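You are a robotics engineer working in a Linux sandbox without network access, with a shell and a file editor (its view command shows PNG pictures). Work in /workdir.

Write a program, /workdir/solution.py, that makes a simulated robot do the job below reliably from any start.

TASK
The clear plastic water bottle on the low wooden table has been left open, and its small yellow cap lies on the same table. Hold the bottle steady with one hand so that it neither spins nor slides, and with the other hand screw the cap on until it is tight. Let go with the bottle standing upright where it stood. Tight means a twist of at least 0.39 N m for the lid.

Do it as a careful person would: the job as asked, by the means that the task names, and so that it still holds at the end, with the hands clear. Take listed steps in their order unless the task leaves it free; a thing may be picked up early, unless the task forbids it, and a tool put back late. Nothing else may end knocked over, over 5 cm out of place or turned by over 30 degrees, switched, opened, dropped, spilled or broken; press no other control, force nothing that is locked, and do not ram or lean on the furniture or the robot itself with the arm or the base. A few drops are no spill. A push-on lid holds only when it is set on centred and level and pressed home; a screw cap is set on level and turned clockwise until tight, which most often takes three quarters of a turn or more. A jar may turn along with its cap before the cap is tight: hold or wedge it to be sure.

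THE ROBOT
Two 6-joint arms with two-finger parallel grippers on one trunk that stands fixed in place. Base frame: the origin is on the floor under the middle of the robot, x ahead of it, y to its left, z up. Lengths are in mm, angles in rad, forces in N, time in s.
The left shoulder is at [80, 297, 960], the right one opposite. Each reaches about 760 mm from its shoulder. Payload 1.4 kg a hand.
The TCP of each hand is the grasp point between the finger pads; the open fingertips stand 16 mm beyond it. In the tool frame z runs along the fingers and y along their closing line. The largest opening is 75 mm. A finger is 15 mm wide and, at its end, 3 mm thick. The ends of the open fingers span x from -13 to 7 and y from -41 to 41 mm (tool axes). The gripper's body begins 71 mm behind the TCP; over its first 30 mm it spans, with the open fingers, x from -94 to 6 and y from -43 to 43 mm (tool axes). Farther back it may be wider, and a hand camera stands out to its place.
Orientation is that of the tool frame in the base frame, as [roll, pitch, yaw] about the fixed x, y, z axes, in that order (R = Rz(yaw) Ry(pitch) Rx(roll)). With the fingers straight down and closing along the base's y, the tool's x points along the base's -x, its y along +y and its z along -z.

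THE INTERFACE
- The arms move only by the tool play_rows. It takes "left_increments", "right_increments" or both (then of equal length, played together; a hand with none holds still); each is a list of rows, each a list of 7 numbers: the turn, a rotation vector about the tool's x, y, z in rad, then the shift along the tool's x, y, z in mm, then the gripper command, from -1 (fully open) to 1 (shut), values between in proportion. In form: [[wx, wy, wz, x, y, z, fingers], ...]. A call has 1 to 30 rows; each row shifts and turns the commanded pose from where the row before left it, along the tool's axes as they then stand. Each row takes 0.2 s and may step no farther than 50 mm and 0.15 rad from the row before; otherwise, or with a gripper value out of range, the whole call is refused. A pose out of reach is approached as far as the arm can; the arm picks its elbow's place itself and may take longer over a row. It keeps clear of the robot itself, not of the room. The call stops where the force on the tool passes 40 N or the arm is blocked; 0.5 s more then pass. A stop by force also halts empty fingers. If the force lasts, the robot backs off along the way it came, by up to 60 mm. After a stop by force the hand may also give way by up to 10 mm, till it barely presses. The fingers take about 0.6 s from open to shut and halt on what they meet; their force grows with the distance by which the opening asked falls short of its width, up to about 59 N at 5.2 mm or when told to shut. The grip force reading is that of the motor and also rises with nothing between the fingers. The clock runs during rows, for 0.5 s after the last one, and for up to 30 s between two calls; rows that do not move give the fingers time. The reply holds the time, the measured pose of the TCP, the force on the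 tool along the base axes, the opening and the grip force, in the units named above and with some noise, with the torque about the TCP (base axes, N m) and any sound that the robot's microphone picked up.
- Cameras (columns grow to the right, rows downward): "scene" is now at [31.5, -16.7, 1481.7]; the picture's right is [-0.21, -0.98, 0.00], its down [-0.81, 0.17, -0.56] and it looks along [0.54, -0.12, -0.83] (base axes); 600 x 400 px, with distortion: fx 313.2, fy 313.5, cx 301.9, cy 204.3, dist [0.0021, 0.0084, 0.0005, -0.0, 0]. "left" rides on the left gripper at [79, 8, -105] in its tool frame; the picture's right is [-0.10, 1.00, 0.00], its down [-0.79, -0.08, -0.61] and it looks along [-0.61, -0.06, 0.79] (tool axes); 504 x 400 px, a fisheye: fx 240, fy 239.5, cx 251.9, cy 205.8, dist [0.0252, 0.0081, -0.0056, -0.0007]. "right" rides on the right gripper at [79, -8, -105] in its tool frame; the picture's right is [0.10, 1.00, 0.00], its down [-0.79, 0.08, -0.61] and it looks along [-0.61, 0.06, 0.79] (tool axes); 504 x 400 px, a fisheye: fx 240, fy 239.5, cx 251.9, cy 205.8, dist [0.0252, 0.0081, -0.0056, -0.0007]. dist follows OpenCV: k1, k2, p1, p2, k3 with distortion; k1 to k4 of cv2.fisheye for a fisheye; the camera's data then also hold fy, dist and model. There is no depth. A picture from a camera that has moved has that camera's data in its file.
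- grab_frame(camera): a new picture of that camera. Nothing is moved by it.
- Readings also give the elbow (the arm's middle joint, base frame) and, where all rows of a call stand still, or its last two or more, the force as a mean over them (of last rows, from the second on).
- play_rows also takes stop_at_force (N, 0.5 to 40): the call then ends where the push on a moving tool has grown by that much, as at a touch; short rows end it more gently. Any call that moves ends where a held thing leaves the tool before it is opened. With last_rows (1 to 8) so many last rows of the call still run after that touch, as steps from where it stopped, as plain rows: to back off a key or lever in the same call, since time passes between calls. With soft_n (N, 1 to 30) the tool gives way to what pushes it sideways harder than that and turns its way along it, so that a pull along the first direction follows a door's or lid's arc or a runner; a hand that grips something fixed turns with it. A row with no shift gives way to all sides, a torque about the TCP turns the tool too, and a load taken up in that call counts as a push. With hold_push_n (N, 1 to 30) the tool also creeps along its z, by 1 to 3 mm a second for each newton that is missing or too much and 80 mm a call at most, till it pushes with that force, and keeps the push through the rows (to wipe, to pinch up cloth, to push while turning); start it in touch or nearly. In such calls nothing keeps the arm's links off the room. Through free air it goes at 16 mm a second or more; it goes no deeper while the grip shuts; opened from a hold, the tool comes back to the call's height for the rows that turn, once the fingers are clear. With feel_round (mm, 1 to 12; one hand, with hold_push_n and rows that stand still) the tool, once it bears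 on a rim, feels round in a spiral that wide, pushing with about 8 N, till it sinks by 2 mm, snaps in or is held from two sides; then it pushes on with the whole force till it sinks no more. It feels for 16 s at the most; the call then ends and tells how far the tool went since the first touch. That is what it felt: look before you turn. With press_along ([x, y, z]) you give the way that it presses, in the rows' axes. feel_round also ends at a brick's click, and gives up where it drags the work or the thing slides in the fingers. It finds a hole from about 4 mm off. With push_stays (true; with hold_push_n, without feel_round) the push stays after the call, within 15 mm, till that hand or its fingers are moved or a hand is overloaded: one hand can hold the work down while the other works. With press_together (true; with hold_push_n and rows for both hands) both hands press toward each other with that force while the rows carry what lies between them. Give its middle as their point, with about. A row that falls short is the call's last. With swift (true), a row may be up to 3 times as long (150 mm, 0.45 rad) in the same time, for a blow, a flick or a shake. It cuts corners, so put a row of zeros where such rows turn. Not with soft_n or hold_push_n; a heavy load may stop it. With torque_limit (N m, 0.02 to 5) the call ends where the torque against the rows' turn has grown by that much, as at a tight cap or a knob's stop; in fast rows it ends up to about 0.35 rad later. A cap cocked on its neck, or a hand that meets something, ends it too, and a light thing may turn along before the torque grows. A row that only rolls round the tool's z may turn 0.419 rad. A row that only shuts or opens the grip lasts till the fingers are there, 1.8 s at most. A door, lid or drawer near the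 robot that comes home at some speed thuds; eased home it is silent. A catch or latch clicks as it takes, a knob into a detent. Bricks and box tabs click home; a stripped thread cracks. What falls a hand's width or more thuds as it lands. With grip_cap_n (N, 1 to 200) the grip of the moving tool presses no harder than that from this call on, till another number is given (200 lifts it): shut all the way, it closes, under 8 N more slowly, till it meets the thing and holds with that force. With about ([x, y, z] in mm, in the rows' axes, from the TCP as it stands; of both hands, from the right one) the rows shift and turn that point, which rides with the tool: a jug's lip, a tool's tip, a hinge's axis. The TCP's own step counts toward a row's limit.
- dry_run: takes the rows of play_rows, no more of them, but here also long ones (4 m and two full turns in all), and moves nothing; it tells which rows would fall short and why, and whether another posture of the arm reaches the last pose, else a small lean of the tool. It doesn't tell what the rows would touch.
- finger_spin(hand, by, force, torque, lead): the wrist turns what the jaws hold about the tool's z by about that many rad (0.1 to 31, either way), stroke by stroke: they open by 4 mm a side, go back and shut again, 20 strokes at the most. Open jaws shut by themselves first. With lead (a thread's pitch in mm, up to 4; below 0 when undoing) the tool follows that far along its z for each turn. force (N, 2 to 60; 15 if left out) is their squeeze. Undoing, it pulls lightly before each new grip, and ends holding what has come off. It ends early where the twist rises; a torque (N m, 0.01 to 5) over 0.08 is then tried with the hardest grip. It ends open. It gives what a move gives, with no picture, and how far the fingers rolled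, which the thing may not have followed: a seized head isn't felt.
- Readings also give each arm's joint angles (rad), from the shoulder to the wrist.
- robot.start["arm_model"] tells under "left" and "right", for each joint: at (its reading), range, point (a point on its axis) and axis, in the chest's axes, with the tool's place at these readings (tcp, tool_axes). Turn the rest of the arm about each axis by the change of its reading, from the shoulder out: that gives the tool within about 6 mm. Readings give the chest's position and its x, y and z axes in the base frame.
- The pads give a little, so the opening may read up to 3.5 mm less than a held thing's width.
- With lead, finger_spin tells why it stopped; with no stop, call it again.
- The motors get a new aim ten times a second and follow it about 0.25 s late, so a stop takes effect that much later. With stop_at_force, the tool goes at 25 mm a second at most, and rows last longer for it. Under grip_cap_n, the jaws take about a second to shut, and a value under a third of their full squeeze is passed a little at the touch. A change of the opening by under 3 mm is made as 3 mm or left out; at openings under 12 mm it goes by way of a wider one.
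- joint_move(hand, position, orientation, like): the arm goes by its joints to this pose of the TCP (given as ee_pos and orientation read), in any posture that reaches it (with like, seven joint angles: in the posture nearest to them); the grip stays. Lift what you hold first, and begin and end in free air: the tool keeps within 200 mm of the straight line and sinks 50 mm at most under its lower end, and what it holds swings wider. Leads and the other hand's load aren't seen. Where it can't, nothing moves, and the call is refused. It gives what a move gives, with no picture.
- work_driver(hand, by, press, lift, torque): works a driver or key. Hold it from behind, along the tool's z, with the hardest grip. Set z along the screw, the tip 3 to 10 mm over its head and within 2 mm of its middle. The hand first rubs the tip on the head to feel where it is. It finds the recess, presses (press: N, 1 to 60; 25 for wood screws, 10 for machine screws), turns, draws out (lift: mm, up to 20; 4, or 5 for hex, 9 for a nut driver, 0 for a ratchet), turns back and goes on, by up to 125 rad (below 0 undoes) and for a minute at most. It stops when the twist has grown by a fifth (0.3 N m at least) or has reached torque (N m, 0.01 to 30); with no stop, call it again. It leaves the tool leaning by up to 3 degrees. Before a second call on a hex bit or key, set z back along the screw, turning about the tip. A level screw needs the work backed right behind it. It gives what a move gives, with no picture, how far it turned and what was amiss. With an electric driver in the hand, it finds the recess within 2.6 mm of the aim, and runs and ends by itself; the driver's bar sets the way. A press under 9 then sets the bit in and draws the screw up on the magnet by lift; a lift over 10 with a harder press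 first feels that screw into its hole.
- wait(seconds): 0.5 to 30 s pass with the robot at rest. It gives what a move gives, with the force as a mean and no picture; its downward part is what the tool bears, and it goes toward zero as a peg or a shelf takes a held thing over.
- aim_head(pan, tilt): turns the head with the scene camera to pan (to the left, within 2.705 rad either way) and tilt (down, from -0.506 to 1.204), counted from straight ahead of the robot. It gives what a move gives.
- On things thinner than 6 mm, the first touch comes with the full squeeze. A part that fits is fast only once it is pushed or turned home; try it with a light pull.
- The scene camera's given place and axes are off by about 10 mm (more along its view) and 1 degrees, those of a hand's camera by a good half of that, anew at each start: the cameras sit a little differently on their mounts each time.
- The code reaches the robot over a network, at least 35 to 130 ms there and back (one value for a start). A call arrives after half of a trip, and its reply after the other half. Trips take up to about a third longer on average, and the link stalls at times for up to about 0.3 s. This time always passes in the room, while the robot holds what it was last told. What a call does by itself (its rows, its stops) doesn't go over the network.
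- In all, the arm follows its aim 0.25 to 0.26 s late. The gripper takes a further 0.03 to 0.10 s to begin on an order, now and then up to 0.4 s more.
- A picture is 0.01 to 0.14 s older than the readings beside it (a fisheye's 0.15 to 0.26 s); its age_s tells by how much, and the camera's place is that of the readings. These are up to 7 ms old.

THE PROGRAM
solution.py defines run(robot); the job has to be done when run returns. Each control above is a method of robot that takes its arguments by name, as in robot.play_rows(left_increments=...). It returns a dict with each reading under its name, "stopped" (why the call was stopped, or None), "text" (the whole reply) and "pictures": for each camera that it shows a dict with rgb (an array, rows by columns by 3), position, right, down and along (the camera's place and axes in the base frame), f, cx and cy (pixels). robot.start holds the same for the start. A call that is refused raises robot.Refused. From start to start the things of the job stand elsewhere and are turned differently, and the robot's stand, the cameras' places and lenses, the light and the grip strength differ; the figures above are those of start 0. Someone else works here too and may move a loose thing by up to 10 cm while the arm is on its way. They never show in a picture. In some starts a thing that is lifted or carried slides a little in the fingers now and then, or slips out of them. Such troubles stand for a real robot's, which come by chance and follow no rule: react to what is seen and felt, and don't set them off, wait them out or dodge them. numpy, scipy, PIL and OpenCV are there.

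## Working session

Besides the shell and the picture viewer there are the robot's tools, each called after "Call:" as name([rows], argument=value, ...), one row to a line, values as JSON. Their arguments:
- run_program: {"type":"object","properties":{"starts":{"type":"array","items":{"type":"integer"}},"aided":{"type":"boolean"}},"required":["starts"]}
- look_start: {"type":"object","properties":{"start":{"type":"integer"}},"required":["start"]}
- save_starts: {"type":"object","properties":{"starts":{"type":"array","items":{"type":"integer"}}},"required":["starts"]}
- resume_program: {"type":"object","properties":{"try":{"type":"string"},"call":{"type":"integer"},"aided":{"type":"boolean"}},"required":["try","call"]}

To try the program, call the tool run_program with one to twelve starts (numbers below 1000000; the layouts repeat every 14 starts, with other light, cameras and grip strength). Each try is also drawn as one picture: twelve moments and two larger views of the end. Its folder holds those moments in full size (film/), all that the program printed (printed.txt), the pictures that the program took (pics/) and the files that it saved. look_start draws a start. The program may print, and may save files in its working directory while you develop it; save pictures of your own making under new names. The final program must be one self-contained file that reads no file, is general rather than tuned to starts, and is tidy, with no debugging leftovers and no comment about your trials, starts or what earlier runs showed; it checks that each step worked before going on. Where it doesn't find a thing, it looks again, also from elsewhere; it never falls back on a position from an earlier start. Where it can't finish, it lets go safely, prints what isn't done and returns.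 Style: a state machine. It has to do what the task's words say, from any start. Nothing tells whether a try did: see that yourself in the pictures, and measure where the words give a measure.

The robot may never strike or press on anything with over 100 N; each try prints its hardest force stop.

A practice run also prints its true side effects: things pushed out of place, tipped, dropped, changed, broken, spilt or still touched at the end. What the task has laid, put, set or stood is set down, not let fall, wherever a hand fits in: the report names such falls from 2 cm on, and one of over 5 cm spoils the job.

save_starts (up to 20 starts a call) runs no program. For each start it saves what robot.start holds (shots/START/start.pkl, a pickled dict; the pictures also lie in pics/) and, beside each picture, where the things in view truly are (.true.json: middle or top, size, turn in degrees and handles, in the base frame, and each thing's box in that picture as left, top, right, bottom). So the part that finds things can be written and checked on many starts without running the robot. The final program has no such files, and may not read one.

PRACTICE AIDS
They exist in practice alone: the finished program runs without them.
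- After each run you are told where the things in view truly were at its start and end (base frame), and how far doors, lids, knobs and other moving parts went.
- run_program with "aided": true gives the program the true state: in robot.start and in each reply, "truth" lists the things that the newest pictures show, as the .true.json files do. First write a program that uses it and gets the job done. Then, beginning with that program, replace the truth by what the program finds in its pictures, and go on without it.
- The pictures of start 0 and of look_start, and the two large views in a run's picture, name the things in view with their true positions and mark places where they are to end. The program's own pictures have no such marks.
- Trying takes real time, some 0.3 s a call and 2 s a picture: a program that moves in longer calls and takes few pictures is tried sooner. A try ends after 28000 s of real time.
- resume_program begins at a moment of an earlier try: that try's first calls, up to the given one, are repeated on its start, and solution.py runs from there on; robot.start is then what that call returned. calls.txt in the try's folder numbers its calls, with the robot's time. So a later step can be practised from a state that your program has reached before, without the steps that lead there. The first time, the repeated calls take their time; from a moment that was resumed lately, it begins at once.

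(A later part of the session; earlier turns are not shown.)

```bash
cd /workdir; ls; ls dev; cat dev/mk.sh; cat dev/p0_head.py; cat dev/p1_vision.py
```

```text
__pycache__
dev
pics
runs
shots
solution.py
start0
core0.py
dbg.py
e1.py
e2.py
e3.py
e4.py
e5.py
e6.py
e7.py
e8.py
e9.py
fing.py
fing2.py
lib.py
manh.py
mk.sh
off.py
p0_head.py
p1_vision.py
p2_hand.py
x1.py
x2.py
x3.py
x4.py
x5.py
x6.py
x7.py
#!/bin/bash
cd /workdir/dev; cat p0_head.py p1_vision.py p2_hand.py "$@" > ../solution.py; python3 -m py_compile ../solution.py
"""Screw the yellow cap onto the open water bottle.

Lengths are in mm, angles in rad, and poses in the base frame unless a name says otherwise.
"""
import copy
from functools import cached_property

import cv2
import numpy as np
from scipy import ndimage
from scipy.optimize import least_squares
from scipy.spatial.transform import Rotation

UP = np.array([0.0, 0.0, 1.0])
DEG = np.pi / 180

# The things of the job; heights count from the bottle's foot.
CAP_RADIUS, CAP_HEIGHT = 15.8, 13.0
BOTTLE_RADIUS, BOTTLE_HEIGHT = 32.0, 213.0
COLLAR_RADIUS, COLLAR_WIDTH, COLLAR_LEVEL = 15.3, 3.0, 198.0
LABEL_LEVELS, LABEL_LINE_WIDTH = (72.0, 126.0), 2.5

# The hand, in tool axes; a finger's y counts outward from its pad.
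FULL_OPENING = 75.0
FINGER_OUTLINE = np.array([[6, 6.7, -8], [6, 2.6, 15], [6, 1.8, 16], [4, 0, 16], [-6, 0, 14], [-20.5, 0, -4]])
FINGER_SAMPLES = (10, 1, 2, 2, 10)


# ---------------------------------------------------------------- geometry

def unit(v):
    v = np.asarray(v, float)
    return v / np.maximum(np.linalg.norm(v, axis=-1, keepdims=True), 1e-12)


def turn(rotation_vector):
    return Rotation.from_rotvec(rotation_vector).as_matrix()


def turn_vector(matrix):
    return Rotation.from_matrix(matrix).as_rotvec()


def circle(radius, angles, axis=UP):
    """Points of a circle about the origin, square to an axis that is nearly upright."""
    first = unit(np.cross([0.0, 1.0, 0.0], axis))
    angles = np.asarray(angles)[..., None]
    return radius * (np.cos(angles) * first + np.sin(angles) * np.cross(axis, first))


# ---------------------------------------------------------------- pictures

class View:
    """A picture of a hand's fisheye camera and the pose that it is taken to have."""

    def __init__(self, picture):
        self.rgb = np.ascontiguousarray(picture["rgb"])
        self.origin = np.array(picture["position"], float)
        axes = np.array([picture["right"], picture["down"], picture["along"]], float).T
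        self.axes = Rotation.from_matrix(axes).as_matrix()
        self.focal = np.array([picture["f"], picture["fy"]], float)
        self.centre = np.array([picture["cx"], picture["cy"]], float)
        self.lens = np.r_[np.asarray(picture["dist"], float)[3::-1], 1.0]

    def placed(self, origin, axes):
        view = copy.copy(self)
        view.origin, view.axes = origin, axes
        return view

    def project(self, points):
        local = (np.asarray(points, float) - self.origin) @ self.axes
        side = np.hypot(local[..., 0], local[..., 1]) + 1e-9
        angle = np.arctan2(side, local[..., 2])
        scale = angle * np.polyval(self.lens, angle ** 2) / side
        return local[..., :2] * scale[..., None] * self.focal + self.centre

    def rays(self, pixels):
        flat = (np.asarray(pixels, float) - self.centre) / self.focal
        bent = np.linalg.norm(flat, axis=-1, keepdims=True) + 1e-9
        angle = bent
        for _ in range(6):
            angle = bent / np.polyval(self.lens, angle ** 2)
        return np.concatenate([flat * np.sin(angle) / bent, np.cos(angle)], -1) @ self.axes.T

    def shows(self, pixels, margin=2):
        size = np.array(self.rgb.shape[1::-1])
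        inside = np.all((pixels > margin) & (pixels < size - 1 - margin), axis=-1)
        return inside & (np.linalg.norm((pixels - self.centre) / self.focal, axis=-1) < 1.09)

    @cached_property
    def colours(self):
        return cv2.GaussianBlur(self.rgb.astype(np.float32), (0, 0), 0.6)

    @cached_property
    def shade(self):
        return np.sqrt(self.colours.mean(-1) + 4)

    @cached_property
    def yellow(self):
        """How far blue falls short of green, whatever the brightness."""
        _, green, blue = cv2.split(self.colours)
        return (green - blue) / (green + blue + 20)

    @cached_property
    def green(self):
        red, green, blue = cv2.split(self.colours)
        return (green - np.maximum(red, blue)) / (green + 20)

    @cached_property
    def on_hand(self):
        """The pixels that the camera's own gripper may cover."""
        region = np.zeros(self.rgb.shape[:2], np.uint8)
        corners = [(50, 400), (45, 280), (155, 150), (350, 150), (460, 280), (455, 400)]
        cv2.fillPoly(region, [np.array(corners)], 1)
        region &= self.colours.max(-1) < 80
        region[330:, 110:395] = 1
        return cv2.dilate(region, np.ones((7, 7))) > 0


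def sample(image, pixels):
    return ndimage.map_coordinates(image, [pixels[..., 1], pixels[..., 0]], order=1, mode="nearest")


def find_edges(image, pixels, normals, reach):
    """Along each normal: how far off the steepest rise of the image lies, and how steep it is."""
    steps = np.arange(-reach - 0.5, reach + 0.51, 0.25)
    profiles = sample(image, pixels[:, None] + normals[:, None] * steps[:, None])
    slopes, steps = profiles[:, 4:] - profiles[:, :-4], steps[2:-2]
    steepest = slopes.max(1)
    near = np.abs(steps - steps[slopes.argmax(1)][:, None]) < 2
    weights = np.clip(slopes - 0.5 * steepest[:, None], 0, None) * near
    return (weights * steps).sum(1) / (weights.sum(1) + 1e-9), steepest


def true_axes(view, search):
    """The camera's axes as the room's level and upright edges tell them, and how firmly (inverse covariance)."""
    grey = (255 * (cv2.cvtColor(view.rgb, cv2.COLOR_RGB2GRAY) / 255.0) ** 0.75).astype(np.uint8)
    grey = cv2.resize(grey, None, fx=2, fy=2, interpolation=cv2.INTER_CUBIC)
    found = cv2.createLineSegmentDetector(cv2.LSD_REFINE_STD, 0.6, 0.8, 1.2).detect(grey)[0]
    ends = np.zeros((0, 2, 2)) if found is None else (found.reshape(-1, 2, 2) + 0.5) / 2 - 0.5
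    along = ends[:, :1] + (ends[:, 1:] - ends[:, :1]) * np.linspace(0, 1, 7)[:, None]
    hidden = (sample(view.on_hand.astype(np.float32), along) > 0.5) | ~view.shows(along, 0)
    lengths = np.linalg.norm(ends[:, 0] - ends[:, 1], axis=1)
    keep = (lengths > 12) & (hidden.mean(1) < 0.3)
    if keep.sum() < 15:
        return view.axes, np.zeros((3, 3))
    first, last, lengths = view.rays(ends[keep, 0]), view.rays(ends[keep, 1]), lengths[keep]
    normals, middles = unit(np.cross(first, last)), unit(first + last)
    noise = np.hypot(0.004, 1.2 / lengths ** 1.5)

    def slants(rotations):
        back = np.swapaxes(rotations, -1, -2)
        levers = np.sqrt(np.maximum(1 - (middles @ back) ** 2, 0.02))
        return normals @ back / levers, levers

    grid = np.arange(-search, search + 1e-6, DEG)
    trials = turn(np.stack(np.meshgrid(grid, grid, grid), -1).reshape(-1, 3))
    misses = np.abs(slants(trials)[0]).min(-1) / np.hypot(noise, 0.012)
    rotation = trials[(np.exp(-0.5 * misses ** 2) @ np.minimum(lengths, 80)).argmax()]
    for width in (3, 3, 2.5, 2, 2, 2, 2, 2):
        errors, levers = slants(rotation)
        own = np.arange(len(errors)), np.abs(errors).argmin(1)
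        jacobian = np.cross(normals @ rotation.T, np.eye(3)[own[1]]) / levers[own][:, None]
        weights = (noise * (1 + (errors[own] / (width * noise)) ** 2)) ** -2
        firmness = jacobian.T @ (jacobian * weights[:, None])
        rotation = turn(-np.linalg.solve(firmness + 100 * np.eye(3), jacobian.T @ (weights * errors[own]))) @ rotation
    return rotation @ view.axes, firmness


def camera_shift(view, opening):
    """How far the camera sits off its given place, by the outline of its own fingers. The view is in tool axes."""
    points, tangents = [], []
    for side in (-1, 1):
        corners = (FINGER_OUTLINE + [0, opening / 2, 0]) * [1, side, 1]
        for start, end, count in zip(corners, corners[1:], FINGER_SAMPLES):
            points += [start + (end - start) * (i + 0.5) / count for i in range(count)]
            tangents += [side * unit(end - start)] * count
    points, tangents = np.array(points), np.array(tangents)
    along = unit(view.project(points + tangents) - view.project(points))
    normals = np.stack([-along[:, 1], along[:, 0]], -1)

    across, deep = np.arange(-12, 12.1, 1), np.arange(-27, 27.1, 1.5)
    trials = np.stack(np.meshgrid(across, across, deep), -1).reshape(-1, 3) @ view.axes.T
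    pixels = view.project(points - trials[:, None])
    contrast = sample(view.shade, pixels + 1.5 * normals) - sample(view.shade, pixels - 1.5 * normals)
    shift = trials[np.tanh(contrast / 2).mean(1).argmax()]
    for reach in (3, 2, 2):
        pixels = view.project(points - shift)
        offsets, steepness = find_edges(view.shade, pixels, normals, reach)
        edges, weights = pixels + normals * offsets[:, None], np.clip(steepness / 1.5, 0, 1)
        fit = least_squares(lambda s: ((edges - view.project(points - s)) * normals).sum(1) * weights,
                            shift, loss="soft_l1", f_scale=0.3)
        shift = fit.x
    return shift if np.mean((np.abs(fit.fun) < 0.7) & (weights > 0.3)) > 0.7 else None


def cap_outline(view, centre, axis):
    """Points of the cap, from its middle, that form its outline in the view, and the outward normals there."""
    angles = np.linspace(0, 2 * np.pi, 72, endpoint=False)
    half = CAP_HEIGHT / 2
    rims = ((CAP_RADIUS, -half), (CAP_RADIUS, half - 1.2), (CAP_RADIUS - 1.2, half))
    body = np.vstack([circle(radius, angles, axis) + level * axis for radius, level in rims])
    pixels = view.project(centre + body)
    hull = cv2.convexHull(pixels.astype(np.float32), returnPoints=False).ravel()
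    hull = np.r_[hull, hull[0]]
    path = np.r_[0, np.cumsum(np.linalg.norm(np.diff(pixels[hull], axis=0), axis=1))]
    marks = np.linspace(0, path[-1], 80, endpoint=False)
    points = np.stack([np.interp(marks, path, body[hull, i]) for i in range(3)], -1)
    pixels = view.project(centre + points)
    along = unit(np.roll(pixels, -1, 0) - np.roll(pixels, 1, 0))
    normals = np.stack([along[:, 1], -along[:, 0]], -1)
    return points, normals * np.sign(((pixels - pixels.mean(0)) * normals).sum(1))[:, None]


def near_side(view, centre, axis, angles):
    """Outward directions round an axis, at these angles from the one that faces the camera."""
    toward = view.origin - centre
    return circle(1.0, np.arctan2(toward[1], toward[0]) + np.asarray(angles) * DEG, axis)


def with_normals(view, centre, points, outward):
    return points, unit(view.project(centre + points + outward) - view.project(centre + points))


def skirt_outline(view, centre, axis):
    """The cap's near lower edge, which shows even when fingers hold its sides."""
    points = CAP_RADIUS * near_side(view, centre, axis, np.linspace(-72, 72, 40)) - CAP_HEIGHT / 2 * axis
    return with_normals(view, centre, points, -axis)


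def capped_outline(view, centre, axis):
    """The collar's near lower edge and the sides of the cap that sits over it, from the collar's middle."""
    rim = COLLAR_RADIUS * near_side(view, centre, axis, np.linspace(-60, 60, 24)) - COLLAR_WIDTH / 2 * axis
    graze = np.arccos(CAP_RADIUS / np.linalg.norm((view.origin - centre)[:2])) / DEG
    outward = near_side(view, centre, axis, np.repeat([-graze, graze], 12))
    sides = CAP_RADIUS * outward + np.tile(np.linspace(6.5, 12.5, 12), 2)[:, None] * axis
    return with_normals(view, centre, np.r_[rim, sides], np.r_[np.tile(-axis, (24, 1)), outward])


def fit_outline(view, outline, centre, axis=UP, ways=np.eye(3), hinge=np.zeros(3), reaches=(4, 3, 2, 2)):
    """Fit a yellow thing's outline by moving it along the given ways and tipping it about the hinge.

    Returns its middle, its axis and the share of the outline that was found.
    """
    for reach in reaches:
        points, normals = outline(view, centre, axis)
        pixels = view.project(centre + points)
        offsets, steepness = find_edges(-view.yellow, pixels, normals, reach)
        edges = pixels + normals * offsets[:, None]
        weights = np.clip(steepness / 0.06, 0, 1) * view.shows(pixels)

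        def misses(x):
            moved = view.project(centre + x[1:] @ ways + points @ turn(hinge * x[0] * DEG).T)
            return np.r_[((edges - moved) * normals).sum(1) * weights, 0.01 * x]

        fit = least_squares(misses, np.zeros(len(ways) + 1), loss="cauchy", f_scale=0.2 * reach)
        centre, axis = centre + fit.x[1:] @ ways, turn(hinge * fit.x[0] * DEG) @ axis
    return centre, axis, float(np.mean((np.abs(fit.fun[:len(points)]) < 0.9) & (weights > 0.4)))


def thin_parts(image, size):
    size = int(size) // 2 * 2 + 5
    return cv2.morphologyEx(image, cv2.MORPH_TOPHAT, cv2.getStructuringElement(cv2.MORPH_ELLIPSE, (size, size)))


def collar_scores(view, centres):
    """How much like the bottle's yellow collar the view looks at each of these places (0 to 1)."""
    toward = view.origin - centres
    thin = thin_parts(view.yellow, 2 * COLLAR_WIDTH * view.focal[0] / np.median(np.linalg.norm(toward, axis=1)))
    thin = np.tanh(thin / 0.12) * ~view.on_hand
    ring = circle(1.0, np.arctan2(toward[:, 1], toward[:, 0])[:, None] + np.linspace(-95, 95, 15) * DEG)
    pixels = view.project(centres[:, None] + COLLAR_RADIUS * ring)
    below = view.project(centres[:, None] + (COLLAR_RADIUS + 3) * ring - 3.5 * UP)
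    above = view.project(centres[:, None] + (COLLAR_RADIUS - 3) * ring + 4.5 * UP)
    ridge = sample(thin, pixels) - 0.5 * (sample(thin, below) + sample(thin, above))
    return (ridge * view.shows(pixels)).mean(1)


def around_ray(view, point, across, deep):
    """Trial places about a point: close together across the line of sight, and more sparsely along it."""
    ray = unit(point - view.origin)
    side = unit(np.cross(ray, view.axes[:, 1]))
    step = np.linalg.norm(point - view.origin) / view.focal[0]
    near = np.arange(-across, across + step, 1.3 * step)
    trials = np.stack(np.meshgrid(near, near, np.linspace(-deep, deep, 7)), -1).reshape(-1, 3)
    return point + trials @ np.array([side, np.cross(ray, side), ray])


def fit_collar(view, centre, hidden=None):
    """Fit the side of the collar that faces the camera: its middle, and how well it matches (0 to 1)."""
    centre = np.array(centre, float)
    toward = view.origin - centre
    around = np.repeat(np.linspace(-105, 105, 61) * DEG, 5)
    ring = circle(1.0, np.arctan2(toward[1], toward[0]) + around)
    points = COLLAR_RADIUS * ring + np.tile(np.linspace(-0.4, 0.4, 5) * COLLAR_WIDTH, 61)[:, None] * UP
    facing = np.abs((ring * unit(toward - points)).sum(1)) + 0.15
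    shadings = facing * np.array([np.ones_like(around), np.sin(around), np.cos(around), np.sin(2 * around)])
    _, green, blue = cv2.split(view.colours)
    thin = thin_parts(green - blue, 3 * COLLAR_WIDTH * view.focal[0] / np.linalg.norm(toward))
    match = 0.0
    for _ in range(2):
        pixels = view.project(centre + points)
        if not view.shows(pixels).all():
            return centre, 0.0
        mask = np.zeros(thin.shape, np.uint8)
        mask[tuple(pixels.round().astype(int).T[::-1])] = 1
        mask = cv2.dilate(mask, cv2.getStructuringElement(cv2.MORPH_ELLIPSE, (9, 9))) > 0
        rows, columns = np.nonzero(mask if hidden is None else mask & ~hidden)
        if len(rows) < 50:
            return centre, 0.0
        seen = thin[rows, columns] / (thin[rows, columns].std() + 1e-6)
        xs, ys = np.arange(columns.min(), columns.max() + 1), np.arange(rows.min(), rows.max() + 1)

        def misses(x):
            at = view.project(centre + x[:3] + points)
            in_x, in_y = (np.exp(-0.5 * ((grid - at[:, [i]]) / x[3]) ** 2) for i, grid in enumerate((xs, ys)))
            drawn = ((in_y.T * shadings[:, None]) @ in_x)[:, rows - ys[0], columns - xs[0]]
            basis = np.c_[drawn.T, np.ones(len(seen))]
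            return basis @ np.linalg.lstsq(basis, seen, rcond=None)[0] - seen

        fit = least_squares(misses, [0, 0, 0, 1.1], bounds=([-15, -15, -15, 0.5], [15, 15, 15, 2.0]),
                            loss="soft_l1", f_scale=0.4, xtol=1e-3, ftol=1e-4, max_nfev=25)
        centre, match = centre + fit.x[:3], 1 - float(np.mean(fit.fun ** 2))
    return centre, match


def seek_collar(view, guess, across=20.0, deep=15.0):
    trials = around_ray(view, guess, across, deep)
    return fit_collar(view, trials[collar_scores(view, trials).argmax()])


def outline_scores(view, outline, centres):
    """How well a yellow thing's outline shows at each of these places, which lie in about one direction."""
    points, normals = (part[::2] for part in outline(view, centres.mean(0), UP))
    pixels = view.project(centres[:, None] + points)
    outside = np.max([sample(view.yellow, pixels + step * normals) for step in (2, 6, 10)], axis=0)
    return (np.tanh((sample(view.yellow, pixels - 2 * normals) - outside) / 0.2) * view.shows(pixels)).mean(1)


def seek(view, outline, guess, across=20.0, deep=15.0):
    """Find an outline near a guess: its middle, and the share of it that was found."""
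    trials = around_ray(view, guess, across, deep)
    scores = outline_scores(view, outline, trials)
    centre, _, match = fit_outline(view, outline, trials[scores.argmax()], reaches=(3, 2, 2))
    return centre, match if scores.max() > 0.3 else 0.0


def gap_over_collar(view, collar):
    """How much of the clear neck shows between the collar and the cap's lower edge."""
    levels = np.arange(-3, 22, 0.2)
    ring = COLLAR_RADIUS * near_side(view, collar, UP, np.linspace(-35, 35, 15))
    profile = sample(view.yellow, view.project(collar + ring + levels[:, None, None] * UP)).mean(1)
    low, full = profile[levels < 3].argmax(), profile[levels > 3].max()
    share = np.clip((full - profile) / (full - min(profile.min(), 0.1)) * 1.5 - 0.25, 0, 1)
    on_cap = ndimage.maximum_filter1d(share, 25, origin=-12, mode="nearest") < 0.5
    return 0.2 * float(share[low:low + on_cap[low:].argmax() + 10].sum()) if on_cap[low:].any() else np.inf


def on_table_side(points):
    """Whether places lie in front of the robot, where its hands can work."""
    x, y, z = np.moveaxis(points, -1, 0)
    return (x > 200) & (x < 720) & (np.abs(y) < 450) & (z > 250) & (z < 900)


def find_cap(view, level=None):
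    """Search the whole picture for the cap; level is the height of its middle, where that is known."""
    blobs = cv2.GaussianBlur(thin_parts(view.yellow * ~view.on_hand, 70), (0, 0), 3)
    rows, columns = np.nonzero((blobs == ndimage.maximum_filter(blobs, 15)) & (blobs > 0.1))
    order = np.argsort(-blobs[rows, columns])[:25]
    best, best_score = None, 0.0
    for ray in view.rays(np.c_[columns, rows][order]):
        places = view.origin + ray * np.geomspace(110, 900, 24)[:, None]
        places = places[on_table_side(places) & (True if level is None else np.abs(places[:, 2] - level) < 45)]
        if len(places):
            guess = places[outline_scores(view, cap_outline, places).argmax()]
            trials = around_ray(view, guess, 9.0, 0.1 * np.linalg.norm(guess - view.origin))
            scores = outline_scores(view, cap_outline, trials)
            if scores.max() > best_score:
                best, best_score = trials[scores.argmax()], scores.max()
    if best is None:
        return None, 0.0
    centre, _, match = fit_outline(view, cap_outline, best, reaches=(3, 2, 2))
    return centre, match, best_score


def label_scores(view, collars):
    """How well the label's green lines show under each of these places of the collar (0 to 1)."""
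    toward = view.origin - collars
    ring = circle(BOTTLE_RADIUS, np.arctan2(toward[:, 1], toward[:, 0])[:, None] + np.linspace(-60, 60, 7) * DEG)
    green = np.tanh(cv2.dilate(np.clip(view.green, 0, None), np.ones((7, 7))) / 0.08) * ~view.on_hand
    pixels = view.project(np.concatenate([collars[:, None] + ring + (level - COLLAR_LEVEL) * UP
                                          for level in LABEL_LEVELS], 1))
    return (sample(green, pixels) * view.shows(pixels)).mean(1)


def find_collar(view, level):
    """Search the whole picture for the bottle's collar, which lies at about this height."""
    rows, columns = np.mgrid[0:view.rgb.shape[0]:2, 0:view.rgb.shape[1]:2]
    rays = view.rays(np.stack([columns, rows], -1))
    places = view.origin + rays * ((level - view.origin[2]) / np.minimum(rays[..., 2:], -0.05))
    usable = on_table_side(places) & (rays[..., 2] < -0.05)
    scores = np.zeros(usable.shape)
    if usable.any():
        scores[usable] = collar_scores(view, places[usable])
    peaks = (scores == ndimage.maximum_filter(scores, 9)) & (scores > 0.05)
    out = []
    for guess in places[peaks][np.argsort(-scores[peaks])[:6]]:
        centre, match = seek_collar(view, guess, 6.0, 0.15 * np.linalg.norm(guess - view.origin))
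        out.append((centre, match, collar_scores(view, centre[None])[0], label_scores(view, around_ray(view, centre, 1, 30)).max()))
    return out
```

```bash
cd /workdir; cat dev/p2_hand.py; cat dev/dbg.py; cat dev/x6.py
```

```text
# ---------------------------------------------------------------- hands

def heading(azimuth):
    return np.array([np.cos(azimuth), np.sin(azimuth), 0.0])


def pointing(azimuth, tilt):
    """Tool axes with the closing line level and the fingers raised by tilt from straight down, toward azimuth."""
    return turn(azimuth * UP) @ turn([0.0, -tilt, 0.0]) @ np.diag([-1.0, 1.0, -1.0])


class Link:
    """The robot and its newest readings."""

    def __init__(self, robot):
        self.robot, self.readings = robot, robot.start

    def call(self, control, **arguments):
        self.readings = getattr(self.robot, control)(**arguments)
        return self.readings


class Hand:
    """One arm with its gripper and camera. It learns from each picture how far its readings lean."""

    # Unknown turns: of each joint, of the tool on the wrist, and the play, which is new after each move.
    LEAN_SPREAD = np.array([0.5, 0.7, 0.1, 0.7, 3, 3, 3] + [0.4] * 3 + [0.35] * 3) * DEG
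    # How far friction keeps each joint behind its command.
    DEAD_BANDS = np.array([0.18, 0.56, 0.0, 0.23, 0.37, 0.21, 0.19]) * DEG

    def __init__(self, link, side):
        self.link, self.side = link, side
        self.joints = link.robot.start["arm_model"][side]
        self.opening = FULL_OPENING
        self.leans, self.doubt = np.zeros(13), np.diag(self.LEAN_SPREAD ** 2)
        view = View(link.robot.start["pictures"][side])
        self.given_place = self.read_axes.T @ (view.origin - self.position)
        self.camera_axes = self.read_axes.T @ view.axes
        self.shifts = []
        self.aim, self.slack = (self.position, self.read_axes), np.zeros(7)

    def reading(self, name):
        return np.array(self.link.readings[f"{self.side}_{name}"], float)

    @property
    def position(self):
        return self.reading("ee_pos")

    @property
    def read_axes(self):
        return Rotation.from_euler("xyz", self.reading("orientation")).as_matrix()

    @property
    def jacobian(self):
        """The tool's shift and turn for a turn of each joint."""
        rotation, shift, points, axes = np.eye(3), np.zeros(3), [], []
        for at, point, axis, angle in zip(self.joints["at"], self.joints["point"], self.joints["axis"],
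                                          self.reading("joint angles")):
            points.append(rotation @ point + shift)
            axes.append(rotation @ axis)
            rotation = rotation @ turn(np.multiply(axis, angle - at))
            shift = points[-1] - rotation @ point
        return np.c_[np.cross(axes, rotation @ self.joints["tcp"] + shift - points), axes].T

    @property
    def lean_axes(self):
        return np.c_[self.jacobian[3:], self.read_axes, np.eye(3)]

    @property
    def lag(self):
        """The shift and turn by which the tool trails its command."""
        return np.r_[self.aim[0] - self.position, turn_vector(self.aim[1] @ self.read_axes.T)]

    @property
    def axes(self):
        return turn(self.lean_axes @ self.leans) @ self.read_axes

    def to_base(self, point):
        return self.position + self.axes @ point

    def to_tool(self, point):
        return (point - self.position) @ self.axes

    def look(self):
        """A picture taken at rest, placed where the camera truly is."""
        self.link.call("wait", seconds=0.5)
        view = View(self.link.robot.grab_frame(camera=self.side)["pictures"][self.side])
        if len(self.shifts) < 3 and self.opening > FULL_OPENING - 1:
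            shift = camera_shift(view.placed(self.given_place, self.camera_axes), float(self.reading("width")))
            self.shifts += [] if shift is None else [shift]
        self.learn_lean(view)
        place = self.given_place + (np.median(self.shifts, axis=0) if self.shifts else 0)
        return view.placed(self.to_base(place), self.axes @ self.camera_axes)

    def learn_lean(self, view):
        self.leans[10:], self.doubt[10:], self.doubt[:, 10:] = 0, 0, 0
        self.doubt[10:, 10:] = np.diag(self.LEAN_SPREAD[10:] ** 2)
        model, expected = self.lean_axes, self.axes @ self.camera_axes
        spread = model @ self.doubt @ model.T
        search = np.clip(np.ceil(3 * np.sqrt(spread.diagonal().max()) / DEG), 2, 10) * DEG
        seen, firmness = true_axes(view.placed(view.origin, expected), search)
        surprise = turn_vector(seen @ expected.T)
        weight = np.linalg.inv(spread + 2 * np.linalg.inv(firmness + np.eye(3)) + (0.15 * DEG) ** 2 * np.eye(3))
        if surprise @ weight @ surprise < 30:
            gain = self.doubt @ model.T @ weight
            self.leans, self.doubt = self.leans + gain @ surprise, self.doubt - gain @ model @ self.doubt

    def play(self, rows, **options):
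        """Play rows (turn and shift) with the present opening; returns why they ended early, or None."""
        fingers = 1 - 2 * self.opening / FULL_OPENING
        for first in range(0, len(rows), 30):
            part = rows[first:first + 30]
            increments = {f"{self.side}_increments": [[*map(float, row), fingers] for row in part]}
            reply = self.link.call("play_rows", **increments, **options)
            ended = reply["stopped"] or ("out of reach" if "out of reach" in reply["text"] else None)
            if ended:
                self.aim = self.position, self.read_axes
                return ended
            for row in part:
                self.aim = self.aim[0] + self.aim[1] @ row[3:], self.aim[1] @ turn(row[:3])
        return None

    def rows(self, steps):
        """Rows for these steps, each a shift and a turn in base axes."""
        axes, rows = self.read_axes, []
        for step in steps:
            rows.append(np.r_[step[3:] @ axes, step[:3] @ axes])
            axes = turn(step[3:]) @ axes
        return rows

    def gap(self, position, axes):
        return np.r_[position - self.position, turn_vector(axes @ self.axes.T)]

    def in_joints(self, motion):
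        return np.linalg.lstsq(self.jacobian, motion, rcond=None)[0]

    def take_up(self, motion):
        """The step that takes up the dead band of each joint that this motion turns."""
        travel = self.in_joints(motion)
        loose = self.DEAD_BANDS - np.sign(travel) * self.slack
        return self.jacobian @ (loose * np.clip(travel / (0.12 * DEG), -1, 1))

    def shift(self, motion, stride=30.0, **options):
        count = int(np.ceil(max(np.linalg.norm(motion[:3]) / stride, np.linalg.norm(motion[3:]) / 0.1, 1e-6)))
        lag, position, axes = self.lag, self.position, self.axes
        ended = self.play(self.rows([self.take_up(motion)] + [motion / count] * count), **options)
        moved = -self.in_joints(self.gap(position, axes))
        slack = self.slack + self.in_joints(self.lag - lag) + np.where(np.abs(moved) > 0.25 * DEG, np.sign(moved), 0)
        self.slack = np.clip(slack, -self.DEAD_BANDS, self.DEAD_BANDS)
        return ended

    def move(self, position, axes, stride=30.0, **options):
        return self.shift(self.gap(position, axes), stride, **options)

    def settle(self, position, axes, within=1.2, level=0.6 * DEG, tries=7):
        """Move on until the readings agree with the goal; returns how far off it stays."""
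        for _ in range(tries):
            gap = self.gap(position, axes)
            if np.linalg.norm(gap[3:]) < level:
                if np.linalg.norm(gap[:3]) < within:
                    break
                gap[3:] = 0
            if self.shift(gap, stride=5.0):
                break
        return float(np.linalg.norm(position - self.position))

    def grip(self, opening, force=200.0):
        self.opening = opening
        self.play(np.zeros((4, 6)), grip_cap_n=force)
        return float(self.reading("width"))


class Spot:
    """Where a thing is, as one hand has seen it. A picture tells its bearing far better than its range."""

    def __init__(self, position, spread):
        self.position, self.doubt, self.seen_from = np.array(position, float), spread ** 2 * np.eye(3), None

    def update(self, view, position, range_error=0.025):
        distance, ray = np.linalg.norm(position - view.origin), unit(position - view.origin)
        travel = 0.0 if self.seen_from is None else np.linalg.norm(view.origin - self.seen_from)
        doubt = self.doubt + (0.5 + 0.015 * travel) ** 2 * np.eye(3)
        along = distance * range_error * max(1.0, distance / 170)
        noise = (0.004 * distance) ** 2 * np.eye(3) + along ** 2 * np.outer(ray, ray)
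        surprise, weight = position - self.position, np.linalg.inv(doubt + noise)
        if surprise @ weight @ surprise > 40:
            self.position, self.doubt = position, noise
        else:
            gain = doubt @ weight
            self.position, self.doubt = self.position + gain @ surprise, doubt - gain @ doubt
        self.seen_from = view.origin


# ---- development only
import pickle
np.set_printoptions(precision=2,suppress=True,linewidth=200)
LOG=[]; TAG=['']
_look=Hand.look
def look(self):
    v=_look(self)
    r=self.link.readings
    LOG.append(dict(tag=TAG[0],hand=self.side,view={k:getattr(v,k) for k in('rgb','origin','axes','focal','centre','lens')},p=self.position,R=self.axes,opening=self.opening,
       r={k:x for k,x in r.items() if k not in('pictures','text','arm_model')}))
    return v
Hand.look=look
def show(h,t):
    r=h.link.readings
    print(t,h.side[0],r['time_s'],h.position,'F',r[h.side+'_force'],'T',r[h.side+'_wrist_torque'],'w',r[h.side+'_width'],r[h.side+'_grip_force'],r.get('stopped') or '')
def true_(robot):
    r=robot.grab_frame(camera='scene')
    return {t['name']:t for t in r.get('truth') or []}
def tell(robot,t):
    T=true_(robot)
    print('  TRUE',t,[{k:v for k,v in T[n].items() if k not in('size','name')} for n in ('lid','water bottle') if n in T])
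CALLS=[]
_call=Link.call
def call(self,control,**a):
    r=_call(self,control,**a)
    CALLS.append((TAG[0],control,a,{k:x for k,x in r.items() if k not in('pictures','arm_model')}))
    return r
Link.call=call
def dump(robot):
    pickle.dump(LOG,open('log.pkl','wb'))
    pickle.dump(({k:x for k,x in robot.start.items() if k!='pictures'},CALLS),open('calls.pkl','wb'))
def run(robot):
    try: go(robot)
    finally: dump(robot)
BOT=[(477,97),(430,140),(413,29),(491,176),(495,-17),(450,32),(512,77),(451,23),(457,117),(483,121),(466,29),(466,-34),(447,155),(450,70)]
def short(robot,t):
    T=true_(robot); f=lambda n:(T[n]['centre'],T[n]['yaw'],T[n]['tilt']) if n in T else None
    print('  TRUE',t,f('lid'),f('water bottle'))
def go(robot):
    link=Link(robot); L=Hand(link,'left'); R=Hand(link,'right')
    T={t['name']:np.array(t['centre']) for t in robot.start['truth'] if 'centre' in t}
    N=np.r_[T['water bottle'][:2],648]
    TAG[0]='start'; vl=L.look(); vr=R.look()
    c,m,_=find_cap(vr); cap=Spot(c,100); cap.update(vr,c); c2,m,_=find_cap(vl); cap.update(vl,c2)
    TAG[0]='lookout'; print(L.move(cap.position+[-80,340,290],pointing(-70*DEG,45*DEG))); v=L.look()
    az=-68*DEG; O=pointing(az,65*DEG); h=heading(az)
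    neck=Spot(N,20); TAG[0]='bottle'
    for d,z in ((150,70),(150,-10),(120,-100)):
        e=L.move(neck.position-h*d+z*UP,O); v=L.look(); c,m=seek_collar(v,neck.position); neck.update(v,c); print('collar',e,c,round(m,2),neck.position)
    G=neck.position-h*5-UP*(COLLAR_LEVEL-70)
    L.move(G-h*60,O); L.settle(G-h*55,O,1.5); TAG[0]='pre'; L.look()
    L.move(G,O,stride=10); L.settle(G,O,1.5); TAG[0]='at'; L.look()
    L.grip(0,35); show(L,'held'); TAG[0]='held'; L.look(); short(robot,'held')
    az=20*DEG; O=pointing(az,45*DEG); h=heading(az); TAG[0]='cap'
    R.opening=48
    for d,z in ((30,230),(10,110),(0,50)):
        e=R.move(cap.position-h*d+z*UP,O); v=R.look(); c,m=seek(v,cap_outline,cap.position); cap.update(v,c); print('cap',e,c,m,cap.position)
    corner=np.array([6,0,16.])
    def goal(up): return cap.position+UP*(up-CAP_HEIGHT/2)-O@corner
    R.settle(goal(18),O,2); v=R.look(); c,m=seek(v,cap_outline,cap.position,6,8); cap.update(v,c); print('cap',c,m,cap.position)
    R.settle(goal(2.5),O); show(R,'down')
    v=R.look(); c,_,m=fit_outline(v,cap_outline,cap.position); cap.update(v,c); print('cap',c,m,'tool',R.to_tool(c),R.to_tool(cap.position))
    R.grip(0,40); held=R.to_tool(cap.position); held[1]=0; show(R,'grip'); TAG[0]='gripped'; v=R.look(); short(robot,'gripped')
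    R.move(R.position+UP*30,O); TAG[0]='lifted'; v=R.look(); short(robot,'lifted')
    R.move(np.r_[R.position[:2],neck.position[2]+80],O)
    az=45*DEG; O=pointing(az,45*DEG); h=heading(az); TAG[0]='neck'
    nk=Spot(neck.position,20)
    for z in (100,65,40):
        e=R.move(nk.position+UP*z-O@held,O); v=R.look(); c,m=seek_collar(v,nk.position); nk.update(v,c); print('collar',e,c,round(m,2),nk.position)
    for z in (25,24):
        d=R.settle(nk.position+UP*z-O@held,O); v=R.look(); c,m=fit_collar(v,nk.position); nk.update(v,c); print('collar',round(d,1),c,round(m,2),nk.position)
    c,ax,m=fit_outline(v,skirt_outline,R.to_base(held),ways=UP[None],hinge=R.axes[:,1]); print('held',c-R.to_base(held),m,np.cross(UP,ax)@R.axes[:,1]/DEG); held=R.to_tool(c)
    short(robot,'hover'); print('   over collar',R.to_base(held)-nk.position,'gap',gap_over_collar(v,nk.position))
    def azim(): z=R.axes[:,2]; return np.arctan2(z[1],z[0])
    def pitch(): return round(np.degrees(np.arccos(-R.axes[2,2])),1)
    motion=np.r_[nk.position+UP*9-R.to_base(held),0,0,0]
    sway=np.diff(np.r_[0,np.sin(np.arange(1,28)*np.pi/3)*1.2*DEG])
    R.play(R.rows([R.take_up(motion)]+[motion/27+R.jacobian[:,5]*x for x in sway])); show(R,'set'); TAG[0]='set'; v=R.look()
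    c,m=seek_collar(v,nk.position,6,4); nk.update(v,c); gap=gap_over_collar(v,nk.position)
    print('   over collar',R.to_base(held)-nk.position,'gap',gap,m,'pitch',pitch(),'lag',R.lag[:3]); short(robot,'set')
    if gap>6: return
    for k in range(11):
        TAG[0]='stroke'; e=None; tq=[]
        while azim()>20*DEG and not e and len(tq)<6:
            n=int(np.ceil(min(azim()-15*DEG,24*DEG)/(4*DEG))); arm=R.position-R.to_base(held); steps=[]
            for i in range(n):
                steps.append(np.r_[turn(-UP*4*DEG)@arm-arm,-UP*4*DEG]); arm=arm+steps[-1][:3]
            e=R.play(R.rows(steps),torque_limit=0.6)
            tq.append((round(azim()/DEG),float(R.reading('wrist_torque')[2]),float(L.reading('wrist_torque')[2]),round(R.lag[5]/DEG,1)))
        print('stroke',k,tq,e,R.reading('force'),pitch(),R.lag[:3]); TAG[0]='turned'; v=R.look(); short(robot,'turned')
        if e: break
        R.grip(54); TAG[0]='open'; v=R.look(); c,m=seek(v,capped_outline,nk.position,8,6); gap=gap_over_collar(v,c); print('  open',round(m,2),c,'gap',round(gap,2))
        if m<.5: break
        nk.update(v,c)
        def goal(O): return nk.position+UP*(COLLAR_WIDTH/2+gap+3)-O@corner
        O=pointing(80*DEG,45*DEG); R.move(goal(O),O); v=R.look(); c,m=seek(v,capped_outline,nk.position,8,6); print('  back',round(m,2),c,'gap',round(gap_over_collar(v,c),2))
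        if m<.5: break
        nk.update(v,c); d=R.settle(goal(O),O)
        R.grip(0,60); held=R.to_tool(nk.position+UP*(COLLAR_WIDTH/2+gap+CAP_HEIGHT/2)); print('  held',held,round(d,1),R.reading('width')); held[1]=0
    print([l for l in link.readings['text'].split('\n') if not l.startswith(('left_','right_','chest','time','right joints'))])
    R.grip(54); TAG[0]='open'; R.look(); R.move(R.position+UP*60,R.axes); L.grip(75); L.move(L.position-heading(-68*DEG)*100,L.axes); short(robot,'end')
```

```bash
cd /workdir; cat dev/lib.py dev/off.py /tmp/v.py /tmp/c.py; ls runs 2>/dev/null; ls shots | head -30
```

```text
import numpy as np, cv2, json, pickle
from scipy.spatial.transform import Rotation as Rot
def unit(v):
    v=np.asarray(v,float); return v/np.linalg.norm(v,axis=-1,keepdims=True)
class Cam:
    def __init__(s,p):
        s.p=np.array(p['position'],float)
        R=np.array([p['right'],p['down'],p['along']],float).T
        u,_,vt=np.linalg.svd(R); s.R=u@vt
        s.f=np.array([p['f'],p.get('fy',p['f'])]); s.c=np.array([p['cx'],p['cy']])
        s.k=np.array(p.get('dist',[0]*5),float); s.fish=p.get('model')=='fisheye'
        s.rgb=p.get('rgb')
    def proj_c(s,q):
        q=np.asarray(q,float)
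        if s.fish:
            r=np.hypot(q[...,0],q[...,1])+1e-12; t=np.arctan2(r,q[...,2]); k=s.k
            td=t*(1+k[0]*t**2+k[1]*t**4+k[2]*t**6+k[3]*t**8)
            return q[...,:2]*(td/r)[...,None]*s.f+s.c
        x=q[...,:2]/q[...,2:]; r2=(x**2).sum(-1,keepdims=True); k=s.k
        return x*(1+k[0]*r2+k[1]*r2**2+k[4]*r2**3)*s.f+s.c
    def proj(s,P): return s.proj_c((np.asarray(P,float)-s.p)@s.R)
    def ray_c(s,uv):
        x=(np.asarray(uv,float)-s.c)/s.f; k=s.k
        if s.fish:
            td=np.linalg.norm(x,axis=-1)+1e-12; t=td.copy()
            for _ in range(8): t=td/(1+k[0]*t**2+k[1]*t**4+k[2]*t**6+k[3]*t**8)
            return np.concatenate([x*(np.sin(t)/td)[...,None],np.cos(t)[...,None]],-1)
        y=x.copy()
        for _ in range(8):
            r2=(y**2).sum(-1,keepdims=True); y=x/(1+k[0]*r2+k[1]*r2**2+k[4]*r2**3)
        return unit(np.concatenate([y,np.ones_like(y[...,:1])],-1))
    def ray(s,uv): return s.ray_c(uv)@s.R.T
def fk(m,q):
    R=np.eye(3); t=np.zeros(3); pts=[]
    for a,p,ax,qq in zip(m['at'],m['point'],m['axis'],q):
        p=np.array(p); pts.append(R@p+t)
        if np.linalg.norm(ax)<.5: continue
        Ri=Rot.from_rotvec(unit(ax)*(qq-a)).as_matrix()
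        t=R@(p-Ri@p)+t; R=R@Ri
    return R@np.array(m['tcp'])+t+[0,0,960], R@np.array(m['tool_axes']).T, np.array(pts)+[0,0,960]
def ik(m,p,R,q0=None):
    from scipy.optimize import least_squares
    idx=[0,1,3,4,5,6]; rg=np.array(m['range'])[idx]
    q0=np.array(m['at'] if q0 is None else q0)
    def full(x):
        q=np.zeros(7); q[idx]=x; return q
    def f(x):
        pp,RR,_=fk(m,full(x)); return np.r_[pp-p,200*Rot.from_matrix(RR@R.T).as_rotvec()]
    r=least_squares(f,np.clip(q0[idx],rg[:,0]+.01,rg[:,1]-.01),bounds=(rg[:,0],rg[:,1]))
    return full(r.x),np.linalg.norm(r.fun)
def shot(i): return pickle.load(open(f'/workdir/shots/{i}/start.pkl','rb'))
def truth(i,c):
    return {t['name']:t for t in json.load(open(f'/workdir/shots/{i}/pics/000_{c}.true.json'))['things']}
def load(run):
    import glob
    f=glob.glob(f'/workdir/runs/{run}*/**/log.pkl',recursive=True)
    return pickle.load(open(sorted(f)[0],'rb'))
def sheet(ims,cols,path='/tmp/a.png'):
    from PIL import Image
    ims=list(ims)
    while len(ims)%cols: ims.append(np.zeros_like(ims[0]))
    Image.fromarray(np.vstack([np.hstack(ims[i:i+cols]) for i in range(0,len(ims),cols)])).save(path)
def plot(x,y,w=250,h=170,yr=None,title=''):
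    im=np.full((h,w,3),255,'uint8'); x=np.array(x,float); y=np.array(y,float)
    if y.ndim==1: y=y[:,None]
    x0,x1=x.min(),x.max()+1e-9; y0,y1=yr or (y.min(),y.max()+1e-9)
    for k in range(y.shape[1]):
        col=[(0,0,200),(200,0,0),(0,150,0),(0,0,0)][k%4]
        P=np.c_[8+(x-x0)/(x1-x0)*(w-16),h-8-(y[:,k]-y0)/(y1-y0)*(h-28)].round().astype(np.int32)
        cv2.polylines(im,[P],False,col,1,cv2.LINE_AA)
        for p in P: cv2.circle(im,tuple(p),2,col,-1)
    cv2.putText(im,f'{title} x{x1-x0:.1f} y{y0:.2f}..{y1:.2f}',(3,12),0,.42,(0,0,0),1,cv2.LINE_AA); cv2.rectangle(im,(0,0),(w-1,h-1),(150,150,150))
    return im
import pickle, json, glob, sys
exec(open('/workdir/dev/p0_head.py').read()); exec(open('/workdir/dev/p1_vision.py').read())
from lib import load, sheet, shot, truth, fk
np.set_printoptions(precision=2,suppress=True,linewidth=220)
def rpose(r,h): return np.array(r[h+'_ee_pos']),Rotation.from_euler('xyz',r[h+'_orientation']).as_matrix()
def calib(pic,r,h):
    v=View(pic); p,Rr=rpose(r,h); tm,Rm=Rr.T@(v.origin-p),Rr.T@v.axes
    s=camera_shift(v.placed(tm,Rm),r[h+'_width']); return tm+s,Rm
def world(pic,r,h,mount):
    v=View(pic); p,Rr=rpose(r,h); A,F=true_axes(v,8*DEG); R=A@mount[1].T
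    return v.placed(p+R@mount[0],A),turn_vector(R@Rr.T)
def draw(view,P,k=5,h=45,c=None,col=(255,0,255)):
    uv=view.project(P); c=(uv.mean(0) if c is None else view.project(c)).round().astype(int)
    im=np.pad(view.rgb,((300,300),(300,300),(0,0)))[c[1]-h+300:c[1]+h+300,c[0]-h+300:c[0]+h+300]
    if im.shape[:2]!=(2*h,2*h): return np.zeros((2*h*k,2*h*k,3),'uint8')
    im=cv2.resize((255*(im/255.)**.7).astype('uint8'),None,fx=k,fy=k,interpolation=cv2.INTER_CUBIC)
    for p in uv: cv2.circle(im,tuple(((p-c+h+.5)*k-.5).round().astype(int)),1,col,-1)
    return im
ANG=np.linspace(0,2*np.pi,40)
def V(l):
    v=View.__new__(View); v.__dict__.update(l['view']); return v
import sys; sys.path.insert(0,'/workdir/dev')
from lib import *
L=load(sys.argv[1])
print([ (i,l['tag']) for i,l in enumerate(L)])
idx=eval(sys.argv[2])
if len(sys.argv)>3:
    sheet([cv2.resize((255*(L[i]['view']['rgb'][95:245,165:345]/255.)**.7).astype('uint8'),None,fx=2.8,fy=2.8,interpolation=cv2.INTER_CUBIC) for i in idx],3)
else: sheet([L[i]['view']['rgb'] for i in idx],3)
import sys; sys.path.insert(0,'/workdir/dev')
from lib import *
import glob
np.set_printoptions(precision=1,suppress=True,linewidth=200)
st,C=pickle.load(open(glob.glob(f'/workdir/runs/{sys.argv[1]}*/calls.pkl')[0],'rb')); h=sys.argv[3] if len(sys.argv)>3 else 'right'
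sel=sys.argv[2]
for i,c in enumerate(C):
    r=c[3]
    if (sel[0].isdigit() and eval(sel.replace(':','<=i<'))) or c[0] in sel.split(','):
        rows=np.array(c[2].get(h+'_increments',[[0]*7])); R=Rot.from_euler('xyz',r[h+'_orientation']).as_matrix()
        print(i,c[0],c[1][:4],len(rows),'cmd',R@rows[:,3:6].sum(0),'p',r[h+'_ee_pos'],'az/tilt',np.degrees([np.arctan2(R[1,2],R[0,2]),np.arccos(-R[2,2])]),'F',r[h+'_force'],'T',r[h+'_wrist_torque'],'w',r[h+'_width'],*[l[:230] for l in r['text'].split('\n') if 'reach' in l or 'stop' in l or 'sound' in l or 'heard' in l])
002_start13
003_start11
003_start13
003_start3
003_start6
004_start13
004_start17
004_start20
005_start13
006_start13
006_start3
007_start13
007_start8
008_start13
008_start3
009_start13
009_start3
010_start13
011_start13
012_start4
0
1
10
11
12
13
14
15
16
17
18
19
2
3
4
5
6
7
8
9
```

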